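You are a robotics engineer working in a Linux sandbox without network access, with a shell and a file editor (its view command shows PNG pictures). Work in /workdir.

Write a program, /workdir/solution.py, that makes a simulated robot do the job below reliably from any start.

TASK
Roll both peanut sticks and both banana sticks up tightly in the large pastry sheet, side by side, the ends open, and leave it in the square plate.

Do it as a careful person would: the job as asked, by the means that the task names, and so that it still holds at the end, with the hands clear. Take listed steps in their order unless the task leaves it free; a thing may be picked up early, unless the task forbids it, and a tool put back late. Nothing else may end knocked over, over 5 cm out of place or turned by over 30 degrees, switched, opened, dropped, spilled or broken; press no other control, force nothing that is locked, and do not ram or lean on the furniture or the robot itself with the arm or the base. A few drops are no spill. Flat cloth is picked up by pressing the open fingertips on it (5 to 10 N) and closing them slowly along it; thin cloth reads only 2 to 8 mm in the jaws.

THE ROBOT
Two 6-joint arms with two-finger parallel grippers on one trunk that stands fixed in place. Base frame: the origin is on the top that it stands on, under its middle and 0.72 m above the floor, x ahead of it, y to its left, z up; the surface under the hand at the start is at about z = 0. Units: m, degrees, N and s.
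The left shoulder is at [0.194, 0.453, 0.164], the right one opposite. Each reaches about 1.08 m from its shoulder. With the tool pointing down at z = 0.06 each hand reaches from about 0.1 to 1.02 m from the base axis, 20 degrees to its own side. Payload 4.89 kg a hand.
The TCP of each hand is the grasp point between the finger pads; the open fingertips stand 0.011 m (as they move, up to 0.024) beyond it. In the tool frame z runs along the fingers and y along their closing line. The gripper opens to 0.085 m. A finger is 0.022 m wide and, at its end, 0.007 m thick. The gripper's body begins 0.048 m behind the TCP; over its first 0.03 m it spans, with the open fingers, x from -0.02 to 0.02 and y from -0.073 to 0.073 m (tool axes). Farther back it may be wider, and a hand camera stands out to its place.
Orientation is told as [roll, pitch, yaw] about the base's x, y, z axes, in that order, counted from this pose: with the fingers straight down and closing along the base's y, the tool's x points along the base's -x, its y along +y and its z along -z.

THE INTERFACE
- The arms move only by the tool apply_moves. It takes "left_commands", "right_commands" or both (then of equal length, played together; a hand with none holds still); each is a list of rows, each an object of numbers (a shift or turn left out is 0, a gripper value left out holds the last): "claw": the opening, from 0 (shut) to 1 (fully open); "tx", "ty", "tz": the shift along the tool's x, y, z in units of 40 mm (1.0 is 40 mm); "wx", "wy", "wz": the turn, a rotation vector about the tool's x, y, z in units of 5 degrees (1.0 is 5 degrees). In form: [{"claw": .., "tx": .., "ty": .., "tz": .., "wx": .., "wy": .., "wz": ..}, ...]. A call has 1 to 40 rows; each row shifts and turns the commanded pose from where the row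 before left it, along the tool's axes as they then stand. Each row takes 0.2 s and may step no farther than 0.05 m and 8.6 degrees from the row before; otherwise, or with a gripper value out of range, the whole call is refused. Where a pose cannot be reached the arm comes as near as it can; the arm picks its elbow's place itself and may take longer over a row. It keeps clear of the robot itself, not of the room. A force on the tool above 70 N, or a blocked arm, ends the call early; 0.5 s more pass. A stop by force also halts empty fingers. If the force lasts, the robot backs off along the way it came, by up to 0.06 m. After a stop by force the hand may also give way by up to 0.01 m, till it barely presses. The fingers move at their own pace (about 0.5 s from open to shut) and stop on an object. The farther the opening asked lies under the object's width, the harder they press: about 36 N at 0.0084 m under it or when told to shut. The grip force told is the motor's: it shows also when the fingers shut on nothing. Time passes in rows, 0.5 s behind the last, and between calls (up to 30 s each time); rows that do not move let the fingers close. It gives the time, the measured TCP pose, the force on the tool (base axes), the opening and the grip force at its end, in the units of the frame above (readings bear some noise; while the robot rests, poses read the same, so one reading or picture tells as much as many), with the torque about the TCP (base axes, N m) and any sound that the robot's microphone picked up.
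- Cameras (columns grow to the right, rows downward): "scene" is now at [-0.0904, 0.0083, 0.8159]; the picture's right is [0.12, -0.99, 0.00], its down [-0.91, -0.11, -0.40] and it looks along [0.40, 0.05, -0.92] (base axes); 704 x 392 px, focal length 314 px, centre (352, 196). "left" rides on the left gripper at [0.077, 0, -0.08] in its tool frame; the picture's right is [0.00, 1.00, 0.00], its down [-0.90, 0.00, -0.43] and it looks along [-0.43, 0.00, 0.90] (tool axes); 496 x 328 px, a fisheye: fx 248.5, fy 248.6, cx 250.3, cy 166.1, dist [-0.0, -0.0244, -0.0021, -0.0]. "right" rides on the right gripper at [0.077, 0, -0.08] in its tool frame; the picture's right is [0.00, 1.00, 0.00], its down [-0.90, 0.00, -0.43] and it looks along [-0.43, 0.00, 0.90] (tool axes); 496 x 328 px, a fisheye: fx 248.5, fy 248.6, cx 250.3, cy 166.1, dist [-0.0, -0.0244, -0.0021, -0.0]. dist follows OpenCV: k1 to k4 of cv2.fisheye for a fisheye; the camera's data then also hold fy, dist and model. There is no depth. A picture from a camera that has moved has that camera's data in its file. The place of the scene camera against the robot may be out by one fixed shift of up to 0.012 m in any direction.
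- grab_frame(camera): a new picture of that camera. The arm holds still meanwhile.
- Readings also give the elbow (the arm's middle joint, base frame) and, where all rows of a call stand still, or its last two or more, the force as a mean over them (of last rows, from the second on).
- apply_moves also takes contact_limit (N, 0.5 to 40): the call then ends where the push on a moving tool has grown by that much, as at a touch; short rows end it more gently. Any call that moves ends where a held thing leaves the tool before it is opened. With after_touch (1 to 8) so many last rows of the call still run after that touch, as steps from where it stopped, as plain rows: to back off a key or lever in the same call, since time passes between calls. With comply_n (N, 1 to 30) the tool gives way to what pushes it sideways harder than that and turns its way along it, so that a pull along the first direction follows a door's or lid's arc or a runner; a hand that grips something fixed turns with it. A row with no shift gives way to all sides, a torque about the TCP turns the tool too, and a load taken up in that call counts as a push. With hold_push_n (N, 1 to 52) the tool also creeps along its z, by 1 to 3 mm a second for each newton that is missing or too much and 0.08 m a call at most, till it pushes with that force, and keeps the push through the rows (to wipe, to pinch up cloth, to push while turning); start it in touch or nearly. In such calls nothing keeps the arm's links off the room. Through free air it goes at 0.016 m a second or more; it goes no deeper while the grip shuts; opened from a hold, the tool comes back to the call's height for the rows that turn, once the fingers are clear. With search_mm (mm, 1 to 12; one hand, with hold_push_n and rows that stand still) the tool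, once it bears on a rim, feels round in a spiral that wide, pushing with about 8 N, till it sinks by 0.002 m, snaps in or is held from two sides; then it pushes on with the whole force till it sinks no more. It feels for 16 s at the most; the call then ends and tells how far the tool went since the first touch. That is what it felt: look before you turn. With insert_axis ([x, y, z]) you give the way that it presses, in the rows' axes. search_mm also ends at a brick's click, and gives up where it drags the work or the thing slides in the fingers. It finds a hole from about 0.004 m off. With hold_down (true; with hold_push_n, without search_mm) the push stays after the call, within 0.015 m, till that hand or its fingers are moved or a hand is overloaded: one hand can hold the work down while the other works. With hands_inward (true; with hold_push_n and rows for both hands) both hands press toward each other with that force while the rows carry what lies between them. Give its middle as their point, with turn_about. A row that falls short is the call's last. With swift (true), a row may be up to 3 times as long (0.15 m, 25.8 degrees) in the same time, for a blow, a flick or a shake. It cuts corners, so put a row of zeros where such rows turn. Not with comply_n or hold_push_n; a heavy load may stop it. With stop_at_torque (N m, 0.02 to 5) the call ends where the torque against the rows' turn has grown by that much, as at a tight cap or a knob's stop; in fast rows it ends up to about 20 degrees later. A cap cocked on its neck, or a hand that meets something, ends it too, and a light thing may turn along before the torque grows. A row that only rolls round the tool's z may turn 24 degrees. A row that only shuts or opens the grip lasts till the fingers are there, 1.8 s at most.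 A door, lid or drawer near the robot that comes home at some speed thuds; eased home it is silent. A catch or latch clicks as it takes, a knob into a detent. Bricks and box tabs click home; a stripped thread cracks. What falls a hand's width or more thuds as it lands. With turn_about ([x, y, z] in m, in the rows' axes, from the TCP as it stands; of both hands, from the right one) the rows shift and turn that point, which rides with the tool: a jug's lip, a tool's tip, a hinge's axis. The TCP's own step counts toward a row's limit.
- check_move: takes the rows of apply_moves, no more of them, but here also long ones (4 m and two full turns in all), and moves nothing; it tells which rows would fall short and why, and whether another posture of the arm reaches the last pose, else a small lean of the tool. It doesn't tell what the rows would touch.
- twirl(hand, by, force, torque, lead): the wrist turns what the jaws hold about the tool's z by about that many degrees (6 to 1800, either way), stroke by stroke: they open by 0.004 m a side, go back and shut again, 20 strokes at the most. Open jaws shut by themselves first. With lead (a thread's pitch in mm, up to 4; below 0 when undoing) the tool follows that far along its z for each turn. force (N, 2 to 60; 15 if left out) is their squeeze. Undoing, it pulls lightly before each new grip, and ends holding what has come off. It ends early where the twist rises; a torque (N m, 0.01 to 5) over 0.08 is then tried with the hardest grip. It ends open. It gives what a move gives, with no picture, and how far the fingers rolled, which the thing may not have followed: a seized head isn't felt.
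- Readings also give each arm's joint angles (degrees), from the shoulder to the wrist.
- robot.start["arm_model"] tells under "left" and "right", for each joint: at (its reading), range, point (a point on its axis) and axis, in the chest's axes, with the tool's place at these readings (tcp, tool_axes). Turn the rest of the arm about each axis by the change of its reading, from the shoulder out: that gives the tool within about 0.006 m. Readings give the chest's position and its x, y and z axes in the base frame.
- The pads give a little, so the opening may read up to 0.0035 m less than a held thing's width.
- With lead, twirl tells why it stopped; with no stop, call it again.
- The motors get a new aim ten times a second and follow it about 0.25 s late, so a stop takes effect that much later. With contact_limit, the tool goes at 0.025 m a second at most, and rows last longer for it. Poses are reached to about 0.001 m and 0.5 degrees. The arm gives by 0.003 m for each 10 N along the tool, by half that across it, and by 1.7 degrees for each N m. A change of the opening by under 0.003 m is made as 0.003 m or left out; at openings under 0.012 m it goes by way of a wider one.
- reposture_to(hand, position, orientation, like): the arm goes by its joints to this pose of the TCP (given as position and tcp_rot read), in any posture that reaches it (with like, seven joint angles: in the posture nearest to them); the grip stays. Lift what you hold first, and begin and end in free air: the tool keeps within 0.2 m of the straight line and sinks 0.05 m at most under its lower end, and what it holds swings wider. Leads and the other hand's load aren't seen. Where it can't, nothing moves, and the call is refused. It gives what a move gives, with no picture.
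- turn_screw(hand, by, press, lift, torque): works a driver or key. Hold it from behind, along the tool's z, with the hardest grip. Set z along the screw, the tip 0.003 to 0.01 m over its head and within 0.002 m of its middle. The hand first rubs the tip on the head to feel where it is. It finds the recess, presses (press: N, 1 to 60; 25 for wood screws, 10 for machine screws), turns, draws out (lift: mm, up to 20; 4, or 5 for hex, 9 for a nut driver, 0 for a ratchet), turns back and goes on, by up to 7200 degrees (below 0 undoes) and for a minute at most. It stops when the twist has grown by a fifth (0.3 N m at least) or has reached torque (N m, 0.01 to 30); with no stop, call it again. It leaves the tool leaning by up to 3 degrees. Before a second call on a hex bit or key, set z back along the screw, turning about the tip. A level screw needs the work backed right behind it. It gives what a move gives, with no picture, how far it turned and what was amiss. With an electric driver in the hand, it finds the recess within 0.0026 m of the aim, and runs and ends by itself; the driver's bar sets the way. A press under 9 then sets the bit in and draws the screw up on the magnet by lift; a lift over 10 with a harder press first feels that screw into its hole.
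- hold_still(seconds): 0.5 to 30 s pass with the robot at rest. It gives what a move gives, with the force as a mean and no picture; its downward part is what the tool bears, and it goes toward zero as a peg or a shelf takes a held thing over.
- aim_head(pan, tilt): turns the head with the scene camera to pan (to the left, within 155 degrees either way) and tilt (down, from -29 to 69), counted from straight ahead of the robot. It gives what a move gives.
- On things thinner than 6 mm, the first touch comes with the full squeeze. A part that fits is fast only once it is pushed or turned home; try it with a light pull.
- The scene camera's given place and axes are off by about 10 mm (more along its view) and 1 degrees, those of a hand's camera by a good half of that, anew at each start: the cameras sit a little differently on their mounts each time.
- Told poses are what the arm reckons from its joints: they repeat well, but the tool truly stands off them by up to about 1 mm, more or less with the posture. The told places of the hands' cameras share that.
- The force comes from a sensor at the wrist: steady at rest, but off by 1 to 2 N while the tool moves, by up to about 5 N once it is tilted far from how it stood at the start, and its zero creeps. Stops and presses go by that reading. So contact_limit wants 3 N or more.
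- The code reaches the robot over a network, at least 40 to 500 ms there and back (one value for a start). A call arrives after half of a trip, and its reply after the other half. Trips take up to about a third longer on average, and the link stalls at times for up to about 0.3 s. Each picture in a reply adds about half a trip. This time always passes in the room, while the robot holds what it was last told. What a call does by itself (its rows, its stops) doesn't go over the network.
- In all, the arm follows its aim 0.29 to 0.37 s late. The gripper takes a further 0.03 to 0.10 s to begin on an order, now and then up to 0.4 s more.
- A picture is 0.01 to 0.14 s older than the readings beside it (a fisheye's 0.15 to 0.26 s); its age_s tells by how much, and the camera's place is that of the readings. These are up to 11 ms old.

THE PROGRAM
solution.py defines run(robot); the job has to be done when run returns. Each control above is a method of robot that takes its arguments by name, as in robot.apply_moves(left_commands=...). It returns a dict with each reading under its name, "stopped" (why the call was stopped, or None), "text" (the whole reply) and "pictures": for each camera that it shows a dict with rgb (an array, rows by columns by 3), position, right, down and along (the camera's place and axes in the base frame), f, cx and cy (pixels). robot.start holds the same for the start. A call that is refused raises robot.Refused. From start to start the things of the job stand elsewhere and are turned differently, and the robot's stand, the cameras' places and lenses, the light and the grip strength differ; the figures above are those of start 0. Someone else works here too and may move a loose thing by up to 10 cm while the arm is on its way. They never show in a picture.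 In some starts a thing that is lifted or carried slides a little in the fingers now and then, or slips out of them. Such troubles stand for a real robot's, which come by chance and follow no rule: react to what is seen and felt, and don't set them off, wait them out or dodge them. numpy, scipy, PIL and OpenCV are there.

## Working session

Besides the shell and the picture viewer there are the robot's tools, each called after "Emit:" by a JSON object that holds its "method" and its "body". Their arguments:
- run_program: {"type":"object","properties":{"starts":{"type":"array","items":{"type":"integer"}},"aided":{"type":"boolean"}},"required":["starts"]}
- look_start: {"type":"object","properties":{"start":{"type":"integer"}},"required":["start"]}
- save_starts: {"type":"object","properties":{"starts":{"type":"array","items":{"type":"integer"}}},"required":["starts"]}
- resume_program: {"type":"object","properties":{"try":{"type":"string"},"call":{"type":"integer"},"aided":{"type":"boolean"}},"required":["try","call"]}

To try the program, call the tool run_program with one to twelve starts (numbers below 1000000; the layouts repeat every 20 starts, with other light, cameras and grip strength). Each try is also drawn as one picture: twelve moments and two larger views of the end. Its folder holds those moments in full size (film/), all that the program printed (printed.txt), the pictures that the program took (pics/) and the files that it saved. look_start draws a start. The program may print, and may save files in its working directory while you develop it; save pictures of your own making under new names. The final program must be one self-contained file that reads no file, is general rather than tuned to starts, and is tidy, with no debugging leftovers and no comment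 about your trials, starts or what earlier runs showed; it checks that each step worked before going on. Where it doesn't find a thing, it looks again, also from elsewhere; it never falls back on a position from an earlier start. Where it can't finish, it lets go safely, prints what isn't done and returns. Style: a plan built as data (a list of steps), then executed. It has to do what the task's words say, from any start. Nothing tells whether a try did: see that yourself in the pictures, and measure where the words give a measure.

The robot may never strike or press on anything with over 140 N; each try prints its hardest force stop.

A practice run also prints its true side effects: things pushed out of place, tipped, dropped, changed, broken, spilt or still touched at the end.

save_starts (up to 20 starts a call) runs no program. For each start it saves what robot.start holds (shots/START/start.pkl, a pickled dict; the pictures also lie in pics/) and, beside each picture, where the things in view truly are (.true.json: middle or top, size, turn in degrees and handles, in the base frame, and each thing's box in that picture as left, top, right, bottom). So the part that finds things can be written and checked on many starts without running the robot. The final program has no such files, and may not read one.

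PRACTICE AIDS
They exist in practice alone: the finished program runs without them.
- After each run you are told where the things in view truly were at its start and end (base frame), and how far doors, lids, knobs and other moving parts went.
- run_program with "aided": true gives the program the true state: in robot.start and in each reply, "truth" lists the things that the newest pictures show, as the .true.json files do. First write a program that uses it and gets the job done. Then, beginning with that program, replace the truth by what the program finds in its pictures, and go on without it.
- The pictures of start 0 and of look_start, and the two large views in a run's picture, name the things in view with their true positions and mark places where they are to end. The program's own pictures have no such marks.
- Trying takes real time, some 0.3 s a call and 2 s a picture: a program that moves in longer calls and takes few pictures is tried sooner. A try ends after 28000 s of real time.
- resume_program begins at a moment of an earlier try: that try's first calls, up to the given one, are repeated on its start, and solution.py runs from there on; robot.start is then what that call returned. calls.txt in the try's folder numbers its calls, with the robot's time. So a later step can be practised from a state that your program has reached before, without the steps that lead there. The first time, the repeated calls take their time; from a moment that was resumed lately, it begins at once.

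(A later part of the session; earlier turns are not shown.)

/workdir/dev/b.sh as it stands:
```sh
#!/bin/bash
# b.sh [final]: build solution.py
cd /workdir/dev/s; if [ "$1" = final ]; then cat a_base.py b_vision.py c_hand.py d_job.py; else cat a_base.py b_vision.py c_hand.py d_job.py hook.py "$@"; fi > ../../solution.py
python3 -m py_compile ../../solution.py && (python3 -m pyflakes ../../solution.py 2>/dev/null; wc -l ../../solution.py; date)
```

```bash
cd /workdir; cat dev/s/d_job.py
```

```text
# --------------------------------------------------------------------------------------------- job

def side_by_side(sticks):
    """The rectangle around two sticks that lie so that one grip takes both, else None."""
    first, second = sticks
    skew = nearest(second.yaw - first.yaw, 0)
    pair = Box((first.centre + second.centre) / 2, nearest(first.yaw + skew / 2, 0), STICK_LENGTH, 0)
    along, across = pair.local(first.centre)
    if abs(skew) > 16 or abs(along) > 4 or abs(across) > 28 or abs(first.centre[2] - second.centre[2]) > 2:
        return None
    return pair._replace(width=2 * abs(across) + STICK_WIDTH + 11 * sin(abs(skew)))


class Job:
    """What is known about the work, and the steps. A step looks, acts and raises Failed if it didn't work."""

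    def __init__(self, robot):
        self.robot = robot
        self.hand = Hand(robot, 'left')
        self.attempt = 0
        self.board = self.plate = self.sheet = self.pile = self.roll = self.landing = None
        self.sheet_length = None
        self.has_lip = False
        self.stick_places = {}
        self.stiffness = 4.3  # of the jaws in N/mm; measured when they first shut on the sheet

    # ---- looking

    def search(self, what, finder, point, distance, yaw):
        """Look at a point, and again from other sides and from higher up, until the finder succeeds."""
        for aside, swing, farther in ((0, 0, 0), (30, -25, 25), (-30, 20, 25), (0, 0, 110), (0, -70, 110)):
            view = self.hand.look_at(point + aside * heading(yaw + 90), distance + farther, yaw + swing)
            found = view and finder(view)
            if found:
                return found
        raise Failed(f'{what} is not to be seen')

    def scene_views(self):
        yield View(self.robot.start['pictures']['scene'])
        for pan in (0, 35, -35):
            self.robot.aim_head(pan=pan, tilt=60)
            view = View(self.robot.grab_frame(camera='scene')['pictures']['scene'])
            self.robot.aim_head(**HEAD_ASIDE)
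            yield view

    def look_over_board(self, what, finder):
        return self.search(what, finder, self.board.point(0, -30), 165, self.board.yaw)

    def see_sheet(self):
        """Measure the board and the spread sheet. The sheet is kept at its length when flat."""
        def finder(view):
            chart = Chart(view, self.board.centre, BOARD, 260)
            board = find_board(chart, self.board)
            sheet = board and find_sheet(chart, board.centre)
            return sheet and (board, *sheet)

        self.board, sheet, self.has_lip = self.look_over_board('the spread sheet', finder)
        if not self.has_lip:
            sheet = sheet._replace(yaw=nearest(sheet.yaw, self.board.yaw + 60))
            self.sheet_length = self.sheet_length if self.pile else sheet.length
        length = self.sheet_length or sheet.length
        self.sheet = sheet._replace(centre=sheet.point((length - sheet.length) / 2), length=length)

    def from_hanging_end(self):
        return Section(self.sheet.point(-self.sheet.length / 2), self.sheet.yaw)

    def from_lip(self):
        return Section(self.sheet.point(self.sheet.length / 2), self.sheet.yaw + 180)

    def see_sticks(self, kind, near, count=2):
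        """So many sticks of a kind, the nearest to a point, from close above them if they lie together."""
        def on_pile(bar):
            return SHEET + STICK_WIDTH if kind == 'banana' and self.pile and self.pile.outside(bar.centre) < 2 else None

        def finder(view):
            sticks = find_sticks(Chart(view, near, near[2] + STICK_SIGHT, 330), kind, on_pile)
            return len(sticks) >= count and sorted(sticks, key=lambda stick: apart(stick.centre, near))[:count]

        for _ in range(3):
            sticks = self.search(f'a {kind} stick', finder, near, 110, self.board.yaw / 2)
            middle = np.mean([stick.centre for stick in sticks], 0)
            if apart(middle, near) < 25:
                break
            near = middle
        return sticks

    def see_pile(self):
        """How far the pastry reaches to the hanging end and to the lip's side of the pile, and how bare its top is."""
        def finder(view):
            chart = Chart(view, self.pile.centre, PILE_TOP - 3)
            outline = pastry_outline(chart, self.pile.centre)
            if outline is None:
                return None
            along, across = self.pile.local(outline)
            low, high = np.percentile(across[abs(along) < 25], [10, 90])
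            top = self.pile._replace(length=70, width=22).outside(chart.places) < 0
            return -low, high, chart.mask('peanut', 'banana')[top].mean()

        return self.search('the pastry', finder, self.pile.centre, 140, self.pile.yaw)

    def see_roll(self, near):
        def finder(view):
            return find_roll(Chart(view, near.centre, near.centre[2] + 30, 330), near.centre, 260)

        for _ in range(3):
            roll = self.search('a closed roll', finder, near.centre, 140, nearest(near.yaw, -30))
            ground = BOARD if self.board.outside(roll.centre) < 10 else FLOOR * (self.plate.outside(roll.centre) < 0)
            roll = roll._replace(centre=raised(roll.centre, ground), yaw=nearest(roll.yaw, near.yaw))
            if apart(roll.centre, near.centre) < 25:
                break
            near = roll
        return roll

    # ---- handling

    def squeeze(self, pose, opening, least, most):
        """Close on something until the jaws press within the given forces; returns the opening."""
        for _ in range(6):
            self.hand.move(pose(opening, rows=3))
            if least <= self.hand.grip <= most:
                return opening
            opening += np.clip((self.hand.grip - (least + most) / 2) / self.stiffness * 0.8, -1.5, 2)
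            self.hand.move(pose(opening + 5, rows=2))  # the jaws make no small steps
        raise Failed('the jaws found no gentle hold')

    def descend(self, aim, slack):
        """Lower the hand to the aim. A touch within the slack above it ends the way; returns by how much."""
        if self.hand.move(aim._replace(pace=5.0), contact_limit=9):
            return 0.0
        early = self.hand.aim.position[2] - aim.position[2] + 1.5
        if early > slack:
            raise Failed('something is in the way of the fingers')
        return early

    def shift_sticks(self, kind, count, bundle, goal):
        """Take one stick or a pair, which the jaws push together, and lay it down at the goal."""
        hand, width = self.hand, count * STICK_WIDTH
        wide = min(OPEN, bundle.width + 9)
        nearer = nearest(bundle.yaw, goal.yaw)
        lifted = raised(bundle.centre, max(bundle.centre[2], goal.centre[2]) + 45)
        for yaw, lean in product((nearer, nearest(nearer + 180, -50, 360)), (20, 28, 36, 44)):
            high = corners_at(lifted, yaw, lean, wide)
            over = corners_at(goal.centre + 42 * UP, goal.yaw, lean, wide)
            if hand.reaches(*hand.route(high), corners_at(bundle.centre, yaw, lean, wide), high, over):
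                break
        else:
            raise Failed('the sticks are out of reach')
        hand.move(*hand.route(high), corners_at(bundle.centre + 24 * UP, yaw, lean, wide))
        low = bundle.centre + 2.2 * UP
        low = low + self.descend(corners_at(low, yaw, lean, wide), 9) * UP
        pose = partial(corners_at, low, yaw, lean)
        hand.move(*map(pose, np.linspace(wide - 4, width + 2, int((wide - width) / 4.6) + 1)))
        opening = self.squeeze(pose, count * STICK_GRIP[kind], 1.5, 6.5)
        if abs(hand.width - width) > 3:
            raise Failed('the jaws did not get the sticks')
        down = partial(corners_at, goal.centre + 2.7 * UP, goal.yaw, lean)
        if not hand.move(corners_at(lifted, yaw, lean, opening, pace=15),
                         corners_at(goal.centre + 42 * UP, goal.yaw, lean, opening), down(opening, pace=10),
                         holding=True):
            raise Failed('the sticks slipped from the fingers')
        hand.move(down(width + 6, rows=3), corners_at(goal.centre + 52 * UP, goal.yaw, lean, width + 6, pace=15))

    def pair_up(self, kind, sticks):
        """Bring two sticks that lie apart next to each other on the free part of the sheet."""
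        section = self.from_hanging_end()
        slots = [Box(section.origin + distance * heading(section.yaw) + SHEET * UP, section.yaw - 90, 0, 0)
                 for distance in (32, 60)]
        sticks = sorted(sticks, key=lambda stick: apart(stick.centre, slots[0].centre))
        slots.sort(key=lambda slot: -apart(slot.centre, sticks[1].centre))
        for stick, slot in zip(sticks, slots):
            stick, = self.see_sticks(kind, stick.centre, 1)
            self.shift_sticks(kind, 1, stick._replace(width=STICK_WIDTH + 4), slot)
        self.stick_places[kind] = (slots[0].centre + slots[1].centre) / 2

    def slide_sheet(self, goal, angle):
        """Press two fingertips on the sheet's middle, and move and turn it with them."""
        hand = self.hand
        yaw = nearest(self.sheet.yaw + 90, -45 - angle / 2)
        angle += np.clip(0.2 * angle, -5.5, 5.5)  # the sheet lags a little behind the fingers
        pose = partial(tips_at, axes=pointing(yaw), opening=50)
        middle, shift = raised(self.sheet.centre, SHEET), raised(goal - self.sheet.centre, 0)
        hand.move(*hand.route(pose(middle + 45 * UP)), pose(middle + 5 * UP, pace=25), pose(middle - 1.7 * UP, rows=2))
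        start = hand.aim
        hand.move(*(Aim(start.position + shift * part, turn(UP, angle * part) @ start.axes, 50, 2, 3.0)
                    for part in (1 / 3, 2 / 3, 1)), hold_push_n=6)
        hand.move(tips_at(middle + shift + 40 * UP, pointing(yaw + angle), 50, pace=20))

    def scoop(self, section):
        """Slip one finger under the hanging end, lift it and shut the jaws on it."""
        under = partial(section.at, finger=-1)
        way = [(-5, 2.3, -20, 2), (2, 2.4, -20, 3), (2.5, 6, -23, 1), (3.5, 10, -27, 1), (7, 14, -31, 1), (11, 16, -35, 1)]
        self.hand.move(*self.hand.route(section.at(5, 70, 22, -10)), under(-6, 30, 22, -20), under(-5, 8, 22, -20, pace=20))
        self.hand.move(*(under(distance, z, 22, tilt, rows=rows) for distance, z, tilt, rows in way),
                       *(under(12, 16, opening, -35) for opening in (16, 10, 5, 0, 0)))
        if not self.hand.holds():
            raise Failed('the jaws missed the hanging end')
        self.stiffness = self.hand.grip / 8.4

    def pinch_lip(self, section):
        """Shut the upright jaws on the standing lip."""
        self.hand.move(*self.hand.route(section.at(12, 60, 26)), section.at(12, 30, 26), section.at(12, 11, 26, rows=3),
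                       *(section.at(distance, 11, opening)
                         for distance, opening in ((12.5, 18), (13, 11), (14, 5), (LIP, 0), (LIP, 0))))
        if not self.hand.holds():
            raise Failed('the jaws missed the lip')

    def pluck(self, section):
        """Pick up an end that lies flat: push its edge into a loop with one finger and shut on that."""
        hand, outer = self.hand, partial(section.at, finger=-1)
        hand.move(*hand.route(outer(-4, 60, 40, -4)), outer(-4, 14, 40, -4), outer(-4, BOARD, 40, -4, rows=2))
        hand.move(hand.aim._replace(position=hand.aim.position + 12 * heading(section.yaw), rows=4), hold_push_n=3)
        hand.move(*(outer(distance, SHEET + 0.7, opening)
                    for distance, opening in ((8, 40), (10, 30), (12, 20), (14, 12), (16, 7), (18, 3), (20, 0), (20, 0))))
        if not hand.holds():
            raise Failed('the jaws missed the end of the sheet')

    def wind(self, section, held, top, tilt):
        """Swing the end that is held at that distance up and round the pile, keeping it taut, and let go."""
        hand = self.hand
        side = section.distance(self.pile.centre) - STICK_WIDTH
        radius = side - held
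        way = [section.at(side - radius * cos(angle), SHEET + radius * sin(angle), 0, tilt * (1 - angle / 88))
               for angle in (12, 24, 36, 48, 60, 72, 88)]
        radius -= top - SHEET - 1  # from here on it bends round the pile's upper edge
        z = top + (8.5 if radius < 35 else 4)
        last = np.degrees(np.arccos((z - top) / radius))
        distance = side + radius * sin(last)
        for tilt in (60, 52, 45, 39, 33, 26, 20, 14, 8):
            if hand.reaches(section.at(side, 70, 0), section.at(distance + 3, z, 0, tilt + 1)):
                break
        way += [section.at(side + radius * sin(angle), top + radius * cos(angle), 0, tilt * angle / last)
                for angle in np.linspace(0, last, 9)[1:]]
        hand.move(*way)
        away = [section.at(distance, z, opening, tilt, 1) for opening in (7, 14)]
        if tilt > 40:
            away += [section.at(distance + 16 * sin(tilt - 10), z + 16 * cos(tilt - 10), 14, tilt - 5, 1, rows=3),
                     section.at(distance + 10, 75, 14)]
        else:
            away += [section.at(distance - 8, z + 13, 28, tilt / 2, -1, rows=3), section.at(distance - 8, 66, 40, 0, -1, rows=3)]
        hand.move(*away)

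    def let_go(self):
        """Set down what the jaws hold, open them and rise clear."""
        hand = self.hand
        if hand.holds() and hand.width > 8:
            hand.move(hand.aim._replace(position=raised(hand.aim.position, 25), pace=5.0), contact_limit=5)
        loose = hand.aim._replace(opening=min(OPEN, max(hand.aim.opening, hand.width) + 8), rows=2)
        hand.move(loose, loose._replace(position=raised(loose.position, max(loose.position[2], 110)), pace=15.0))

    # ---- the steps

    def take_position(self):
        """Bring the left hand in over the table and swing the right arm round out of its way."""
        x, y, z = self.hand.aim.position
        places = []
        if y > 720:  # beyond the screen that stands beside the table: clear its rail and go over it
            y = max(y, 990) if z < 380 else y
            places = [(x, y, z), (x, y, 470)]
        places += [(420, 500, 470 if places else max(z, 260)), (380, 250, 260)]
        self.robot.aim_head(**HEAD_ASIDE)
        right = Hand(self.robot, 'right')
        right.move(Aim(np.array([280, -190, 340]), pointing(-20)),
                   *(Aim([60, -420, 340] + 285 * heading(angle), pointing(-20)) for angle in range(65, 146, 20)))
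        self.hand.move(*(Aim(np.array(place, float), pointing(0)) for place in places))

    def survey(self):
        """Find the board and the plate, and calibrate the hand's camera on the board."""
        for view in self.scene_views():
            self.board = spot_board(Chart(view, [380, 0], BOARD, 450))
            self.plate = find_plate(Chart(view, [380, 0], RIM, 450))
            if self.board and self.plate:
                break
        else:
            raise Failed('the board and the plate are not to be seen')
        rough = self.board
        board = self.search('the board', lambda view: spot_board(Chart(view, rough.centre, BOARD, 260)),
                            rough.centre, 215, rough.yaw)
        views = []
        for aside, swing, z in ((0, -180, 190), (0, -90, 150), (-55, 0, 170), (55, 0, 200)):
            aim = Aim(raised(board.point(0, aside), z + 15 * self.attempt), pointing(board.yaw + swing))
            if self.hand.reaches(*self.hand.route(aim)):
                views.append(self.hand.look_from(aim))
        result = calibrate(views, board.centre)
        if result is None:
            raise Failed('the views of the board do not agree')
        self.hand.mount, self.board = result

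    def find_filling(self):
        """Note roughly where the sticks lie, looking round the board if need be."""
        for azimuth, distance in ((90, 55), (90, 150), (45, 150), (-90, 120), (-45, 150), (0, 100)):
            point = self.board.centre + distance * heading(self.board.yaw + azimuth)
            view = self.hand.look_at(point, 190, self.board.yaw)
            for kind in {'peanut', 'banana'} - set(self.stick_places) if view else ():
                sticks = find_sticks(Chart(view, point, FLOOR + STICK_SIGHT, 330), kind, lambda bar: None)
                sticks = sorted(sticks, key=lambda stick: stick.centre[2] != FLOOR)[:2]
                if len(sticks) == 2:
                    self.stick_places[kind] = (sticks[0].centre + sticks[1].centre) / 2
            if len(self.stick_places) == 2:
                return
        raise Failed('the sticks are not all to be seen')

    def lay_sheet(self):
        """Slide the sheet until it lies across the board with a plain end hanging over the right edge."""
        for slides in range(6):
            self.see_sheet()
            goal = self.board.point(0, (self.sheet.length - self.board.width) / 2 - OVERHANG)
            angle = nearest(self.board.yaw + 90 - self.sheet.yaw, -60, 360)
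            end = self.sheet.point(-self.sheet.length / 2)
            along, across = self.board.local(end)
            allowed = 1 if slides < 3 else 2
            if (abs(across + self.board.width / 2 + OVERHANG) < 2 * allowed and abs(along) < 14 * allowed
                    and abs(angle) < (4 if self.has_lip else 7) * allowed):
                return
            self.slide_sheet(goal, angle)
        raise Failed('the sheet does not follow the fingers')

    def crimp_lip(self):
        """Fold the hanging end up so that it stays standing and can be gripped from above later."""
        if self.attempt:
            self.lay_sheet()
        if self.has_lip:
            return
        section = self.from_hanging_end()
        self.scoop(section)
        self.hand.move(section.at(14, 17, 0, -18, rows=3), section.at(15, 15, 0, rows=3),
                       section.at(15, BOARD, 0, rows=3), section.at(15, BOARD, 0, rows=2))
        self.hand.move(*(section.at(15, 10, opening) for opening in (0, 10, 26, 26)), section.at(15, 60, 26, rows=3))
        self.see_sheet()
        if not self.has_lip:
            raise Failed('the lip did not stay up')

    def lay_pair(self, kind, layer):
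        """Lay both sticks of a kind side by side across the sheet, as the pile's lower or upper layer."""
        if layer == 0:
            if self.attempt:
                self.see_sheet()
            centre = self.sheet.point(self.sheet.length / 2 - INNER_FLAP - STICK_WIDTH)
            self.pile = Box(raised(centre, SHEET), nearest(self.sheet.yaw + 90, 0), STICK_LENGTH, 2 * STICK_WIDTH)
        goal = self.pile._replace(centre=self.pile.centre + layer * STICK_WIDTH * UP)
        for moves in range(3):
            sticks = self.see_sticks(kind, self.stick_places[kind])
            self.stick_places[kind] = (sticks[0].centre + sticks[1].centre) / 2
            pair = side_by_side(sticks)
            if pair is None:
                self.pair_up(kind, sticks)
                continue
            along, across = goal.local(pair.centre)
            if abs(along) < 7 and abs(across) < 4.5 and pair.width < 42 and abs(nearest(pair.yaw - goal.yaw, 0)) < 7:
                return
            self.shift_sticks(kind, 2, pair, goal)
            self.stick_places[kind] = goal.centre
        raise Failed(f'the {kind} sticks do not lie on the pile yet')

    def square_pile(self):
        """Press the four sticks together from both sides."""
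        section = Section(self.pile.centre, self.pile.yaw + 90)
        pose = partial(section.at, 0, SHEET + 2.5)
        self.hand.move(*self.hand.route(section.at(0, 50, 43)))
        self.descend(pose(43), 0)
        self.hand.move(pose(39), pose(35))
        self.squeeze(pose, 2 * STICK_WIDTH - 0.2, 1.0, 7)
        width = self.hand.width
        self.hand.move(pose(39, rows=2), section.at(0, 60, 39, pace=16))
        if abs(width - 2 * STICK_WIDTH) > 3:
            raise Failed('the sticks do not lie close together')

    def wind_inner_flap(self):
        """Take the sheet by its lip and wind that end over the pile."""
        spread = self.see_pile()[1] * 1.15 if self.attempt else INNER_FLAP
        if spread > 65 and self.attempt < 2:
            self.see_sheet()
            self.pinch_lip(self.from_lip())
            self.wind(self.from_lip(), LIP, PILE_TOP, 0)
        elif spread > 45:
            section = Section(self.pile.point(0, spread), self.pile.yaw - 90)
            self.pluck(section)
            self.wind(section, 20, PILE_TOP, 0)
        _, spread, bare = self.see_pile()
        if spread > 40 or bare > 0.6:
            raise Failed('the inner flap does not lie over the sticks')

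    def wind_outer_flap(self):
        """Take the hanging end and wind it round the pile and the inner flap."""
        def finder(view):
            outline = pastry_outline(Chart(view, self.pile.centre, BOARD - 1), self.pile.centre)
            along, across = self.pile.local(outline) if outline is not None else np.zeros((2, 0))
            edge = across[(abs(along) < 14) & (across < 0)]
            return len(edge) > 10 and -np.median(edge)

        spread = self.search('the hanging end', finder, self.pile.point(0, -70), 140, self.pile.yaw)
        end = self.pile.point(0, -spread)
        section = Section(end, self.pile.yaw + 90)
        if self.board.outside(end) > 7 and self.attempt < 2:
            self.scoop(section)
            self.wind(section, 12, PILE_TOP + 1, -35)
        elif spread > 55:
            self.pluck(section)
            self.wind(section, 20, PILE_TOP + 1, 0)
        spread, _, bare = self.see_pile()
        if spread > 36 or bare > 0.6:
            raise Failed('the outer flap does not lie round the roll')
        self.roll = self.pile._replace(centre=raised(self.pile.centre, BOARD))

    def choose_landing(self):
        """Find a place in the plate's well that keeps clear of what lies there already."""
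        def finder(view):
            plate = find_plate(Chart(view, self.plate.centre, RIM, 280))
            return plate and (plate, plate_contents(Chart(view, plate.centre, FLOOR + 5), plate))

        self.plate, contents = self.search('the plate', finder, self.plate.centre, 230, -30)
        centre, yaw = self.plate.centre, -45
        if len(contents):
            yaw = nearest(bearing(contents.mean(0) - centre) + 90, -30)
            gaps = Box(centre, yaw, 0, 0).local(contents)[1]
            centre = centre - np.sign(gaps.mean()) * np.clip(48 - abs(gaps).min(), 0, 16) * heading(yaw + 90)
        self.landing = Box(centre, yaw, 0, 0)

    def in_plate(self, roll):
        return apart(roll.centre, self.plate.centre) < 30

    def serve(self):
        """Clasp the roll, which also presses the outer flap home, and set it down in the plate."""
        hand = self.hand
        roll = self.see_roll(self.roll)
        if not self.in_plate(roll):
            untouched = self.attempt == 0 and apart(roll.centre, self.roll.centre) < 15
            self.roll = self.roll if untouched else roll
            aside, wide = (3, 52) if untouched else (0, min(OPEN, roll.width + 10))
            section = Section(self.roll.centre, self.roll.yaw + 90)
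            z = self.roll.centre[2] + 4
            hand.move(*hand.route(section.at(aside, 60, wide)))
            z += self.descend(section.at(aside, z, wide), 12)
            hand.move(section.at(0.6 * aside, z, 46), section.at(0.1 * aside, z, 40))
            opening = self.squeeze(partial(section.at, 0.1 * aside, z), 34.8 - 5 / self.stiffness, 5, 8.5)
            plate = Section(self.landing.centre, self.landing.yaw + 90)
            kept = hand.move(section.at(0, z + 8, opening), section.at(0, 60, opening, rows=3), plate.at(0, 60, opening),
                             plate.at(0, 25, opening), plate.at(0, FLOOR + 3.8, opening, pace=8), holding=True)
            self.roll = Box(raised(hand.aim.position, FLOOR), hand.yaw, 0, 0)
            if not kept:
                raise Failed('the roll slipped from the fingers')
            hand.move(plate.at(0, FLOOR + 3.8, 42, rows=2), plate.at(0, 60, 42, pace=15))
            roll = self.see_roll(self.roll)
        self.roll = roll
        if not self.in_plate(roll):
            raise Failed('the roll does not lie in the plate')


# -------------------------------------------------------------------------------------------- plan

Step = namedtuple('Step', 'title action arguments attempts')

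PLAN = [
    Step('bring the arms into position', Job.take_position, (), 1),
    Step('find the board and the plate', Job.survey, (), 3),
    Step('find the sticks', Job.find_filling, (), 2),
    Step('lay the sheet across the board', Job.lay_sheet, (), 2),
    Step('crimp a lip into the hanging end', Job.crimp_lip, (), 4),
    Step('turn the sheet round', Job.lay_sheet, (), 2),
    Step('lay the peanut sticks on the sheet', Job.lay_pair, ('peanut', 0), 4),
    Step('lay the banana sticks on them', Job.lay_pair, ('banana', 1), 4),
    Step('press the sticks together', Job.square_pile, (), 2),
    Step('wind the inner flap round the sticks', Job.wind_inner_flap, (), 4),
    Step('wind the outer flap round them', Job.wind_outer_flap, (), 4),
    Step('find room in the plate', Job.choose_landing, (), 2),
    Step('put the roll in the plate', Job.serve, (), 5),
]


def carry_out(job, step):
    """Try a step until it works; after each failure the hand lets go and rises."""
    for job.attempt in range(step.attempts):
        try:
            step.action(job, *step.arguments)
            return True
        except (Failed, job.robot.Refused) as trouble:
            print(f'Could not {step.title}: {trouble}.')
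        try:
            job.let_go()
        except (Failed, job.robot.Refused) as trouble:
            print(f'Could not draw back: {trouble}.')
    return False


def run(robot):
    job = Job(robot)
    for number, step in enumerate(PLAN):
        if not carry_out(job, step):
            print('Not done: ' + '; '.join(step.title for step in PLAN[number:]) + '.')
            return
    print('The roll lies in the plate.')
```

```bash
cd /workdir; dev/b.sh; ls runs | tail -3
```

```text
1140 ../../solution.py
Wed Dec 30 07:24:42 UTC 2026
039_start15
039_start7
039_start8
```

Emit:
{"method": "run_program", "body": {"starts": [2,3], "aided": true}}

```text
start 2: the program ran to its end; ended at 222 s after 131 calls; force stops 0; side effects: none; picture: runs/042_start2/film.png
truly, at the start (base frame, m): plate top [0.48, -0.201, 0.004], turned 90.0 degrees; large pastry sheet middle [0.248, 0.0, 0.008], its own corners [[0.149, 0.063, 0.008], [0.149, -0.062, 0.008], [0.347, -0.062, 0.008], [0.347, 0.063, 0.008]], 100% lying open; peanut stick middle [0.244, 0.286, 0.012], turned 3.0 degrees; peanut stick middle [0.246, 0.245, 0.012], turned 3.0 degrees; banana stick middle [0.248, 0.204, 0.012], turned 3.0 degrees; banana stick middle [0.251, 0.163, 0.012], turned 3.0 degrees; wide bowl middle [0.462, 0.023, 0.041], turned 90.0 degrees; pastry wrapper middle [0.483, 0.01, 0.011], its own corners [[0.51, -0.009, 0.022], [0.496, 0.035, 0.009], [0.455, 0.027, 0.008], [0.466, -0.011, 0.01]], 100% lying open; pastry wrapper middle [0.462, 0.014, 0.01], its own corners [[0.491, 0.004, 0.012], [0.475, 0.04, 0.008], [0.436, 0.027, 0.006], [0.453, -0.016, 0.01]], 100% lying open; pastry wrapper middle [0.469, 0.016, 0.01], its own corners [[0.505, 0.012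, 0.014], [0.477, 0.047, 0.006], [0.435, 0.021, 0.006], [0.457, -0.016, 0.01]], 100% lying open; pastry wrapper middle [0.466, 0.003, 0.009], its own corners [[0.494, -0.014, 0.015], [0.487, 0.025, 0.008], [0.439, 0.019, 0.005], [0.443, -0.019, 0.01]], 100% lying open; pastry wrapper middle [0.48, 0.016, 0.009], its own corners [[0.514, -0.002, 0.023], [0.493, 0.041, 0.008], [0.448, 0.034, 0.006], [0.462, -0.008, 0.008]], 100% lying open; pastry wrapper middle [0.462, 0.018, 0.009], its own corners [[0.487, 0.001, 0.011], [0.484, 0.044, 0.006], [0.439, 0.032, 0.006], [0.437, -0.007, 0.006]], 100% lying open; pastry wrapper middle [0.475, -0.001, 0.008], its own corners [[0.499, -0.017, 0.019], [0.501, 0.021, 0.006], [0.445, 0.015, 0.005], [0.454, -0.022, 0.01]], 100% lying open; pastry wrapper middle [0.484, 0.023, 0.008], its own corners [[0.517, 0.007, 0.022], [0.499, 0.046, 0.011], [0.452, 0.038, 0.006], [0.464, -0.001, 0.008]], 100% lying open; pastry wrapper middle [0.498, 0.038, 0.01], its own corners [[0.517, 0.018, 0.02], [0.508, 0.061, 0.027], [0.481, 0.057, 0.004], [0.481, 0.012, 0.004]], 93% lying open
truly, at the end (base frame, m): plate top [0.48, -0.201, 0.004], turned 90.0 degrees; large pastry sheet middle [0.249, -0.038, 0.018], its own corners [[0.309, -0.035, 0.037], [0.193, -0.035, 0.036], [0.186, -0.118, 0.003], [0.311, -0.118, 0.003]], 68% lying open; peanut stick middle [0.246, -0.024, 0.017], turned -1.0 degrees; banana stick middle [0.25, -0.024, 0.033], turned -1.0 degrees; rolling board middle [0.248, 0.0, 0.004], turned -90.0 degrees; wide bowl middle [0.462, 0.023, 0.041], turned 90.0 degrees; square plate middle [0.48, -0.201, 0.018], turned 90.0 degrees; pastry wrapper middle [0.483, 0.01, 0.011], its own corners [[0.51, -0.009, 0.022],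 [0.496, 0.035, 0.009], [0.455, 0.027, 0.008], [0.466, -0.011, 0.01]], 100% lying open; pastry wrapper middle [0.48, 0.016, 0.009], its own corners [[0.514, -0.002, 0.023], [0.493, 0.041, 0.008], [0.448, 0.034, 0.006], [0.462, -0.008, 0.008]], 100% lying open; pastry wrapper middle [0.484, 0.023, 0.008], its own corners [[0.517, 0.007, 0.022], [0.499, 0.046, 0.011], [0.452, 0.038, 0.006], [0.464, -0.001, 0.008]], 100% lying open; pastry wrapper middle [0.481, 0.027, 0.007], its own corners [[0.516, 0.016, 0.02], [0.495, 0.056, 0.012], [0.445, 0.035, 0.005], [0.463, 0.0, 0.008]], 100% lying open; peanut roll middle [0.514, -0.165, 0.009], turned 123.0 degrees; peanut roll middle [0.521, -0.154, 0.009], turned 123.0 degrees; pastry wrapper middle [0.498, 0.038, 0.01], its own corners [[0.517, 0.018, 0.02], [0.508, 0.061, 0.027], [0.481, 0.057, 0.004], [0.481, 0.012, 0.004]], 93% lying open; peanut roll middle [0.53, -0.147, 0.009], turned 123.0 degrees; peanut roll middle [0.538, -0.141, 0.011], turned 126.0 degrees
Could not wind the outer flap round them: the jaws missed the hanging end.
Could not wind the outer flap round them: the jaws missed the hanging end.
Could not wind the outer flap round them: the jaws missed the end of the sheet.
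Could not wind the outer flap round them: the jaws missed the end of the sheet.
Not done: wind the outer flap round them; find room in the plate; put the roll in the plate.

start 3: the program ran to its end; ended at 181 s after 129 calls; force stops 0; side effects: none; picture: runs/042_start3/film.png
truly, at the start (base frame, m): plate top [0.48, -0.201, 0.004], turned 90.0 degrees; large pastry sheet middle [0.25, 0.001, 0.008], its own corners [[0.15, 0.062, 0.008], [0.152, -0.063, 0.008], [0.35, -0.06, 0.008], [0.348, 0.065, 0.008]], 100% lying open; peanut stick middle [0.235, 0.275, 0.012], turned 3.0 degrees; peanut stick middle [0.237, 0.234, 0.012], turned 3.0 degrees; banana stick middle [0.24, 0.193, 0.012], turned 3.0 degrees; banana stick middle [0.242, 0.152, 0.012], turned 3.0 degrees; wide bowl middle [0.462, 0.023, 0.041], turned 90.0 degrees; peanut roll middle [0.538, -0.141, 0.011], turned 126.0 degrees; pastry wrapper middle [0.483, 0.01, 0.011], its own corners [[0.51, -0.009, 0.022], [0.496, 0.035, 0.009], [0.455, 0.027, 0.008], [0.466, -0.011, 0.01]], 100% lying open; peanut roll middle [0.53, -0.147, 0.009], turned 123.0 degrees; pastry wrapper middle [0.475, -0.001, 0.008], its own corners [[0.499, -0.017, 0.019], [0.501, 0.021, 0.006], [0.445, 0.015, 0.005], [0.454, -0.022, 0.01]], 100% lying open; pastry wrapper middle [0.48, 0.016, 0.009], its own corners [[0.514, -0.002, 0.023], [0.493, 0.041, 0.008], [0.448, 0.034, 0.006], [0.462, -0.008, 0.008]], 100% lying open; peanut roll middle [0.521, -0.154, 0.009], turned 123.0 degrees; pastry wrapper middle [0.498, 0.038, 0.01], its own corners [[0.517, 0.018, 0.02], [0.508, 0.061, 0.027], [0.481, 0.057, 0.004], [0.481, 0.012, 0.004]], 93% lying open; pastry wrapper middle [0.484, 0.023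, 0.008], its own corners [[0.517, 0.007, 0.022], [0.499, 0.046, 0.011], [0.452, 0.038, 0.006], [0.464, -0.001, 0.008]], 100% lying open; peanut roll middle [0.619, 0.031, 0.009], turned 106.0 degrees
truly, at the end (base frame, m): plate top [0.479, -0.201, 0.004], turned 90.0 degrees; large pastry sheet middle [0.474, -0.204, 0.025], its own corners [[0.498, -0.259, 0.034], [0.421, -0.171, 0.035], [0.454, -0.142, 0.017], [0.537, -0.232, 0.022]], 29% lying open; peanut stick middle [0.478, -0.198, 0.013], turned -46.0 degrees; peanut stick middle [0.466, -0.209, 0.013], turned -46.0 degrees; square plate middle [0.479, -0.201, 0.018], turned 90.0 degrees; peanut roll middle [0.514, -0.165, 0.009], turned 123.0 degrees; peanut roll middle [0.521, -0.154, 0.009], turned 123.0 degrees; peanut roll middle [0.53, -0.147, 0.009], turned 123.0 degrees; peanut roll middle [0.538, -0.141, 0.011], turned 126.0 degrees; wide bowl middle [0.462, 0.023, 0.041], turned 90.0 degrees; pastry wrapper middle [0.462, 0.014, 0.01], its own corners [[0.491, 0.004, 0.012], [0.475, 0.04, 0.008], [0.436, 0.027, 0.006], [0.453, -0.016, 0.01]], 100% lying open; pastry wrapper middle [0.484, 0.023, 0.008], its own corners [[0.517, 0.007, 0.022], [0.499, 0.046, 0.011], [0.452, 0.038, 0.006], [0.464, -0.001, 0.008]], 100% lying open; pastry wrapper middle [0.481, 0.027, 0.007], its own corners [[0.516, 0.016, 0.02], [0.495, 0.056, 0.012], [0.445, 0.035, 0.005], [0.463, 0.0, 0.008]], 100% lying open; pastry wrapper middle [0.498, 0.038, 0.01], its own corners [[0.517, 0.018, 0.02], [0.508, 0.061, 0.027], [0.481, 0.057, 0.004], [0.481, 0.012, 0.004]], 93% lying open; rolling board middle [0.25, 0.001, 0.004], turned -89.0 degrees; container lid middle [0.636, 0.037, 0.003], turned 88.0 degrees
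The roll lies in the plate.
```

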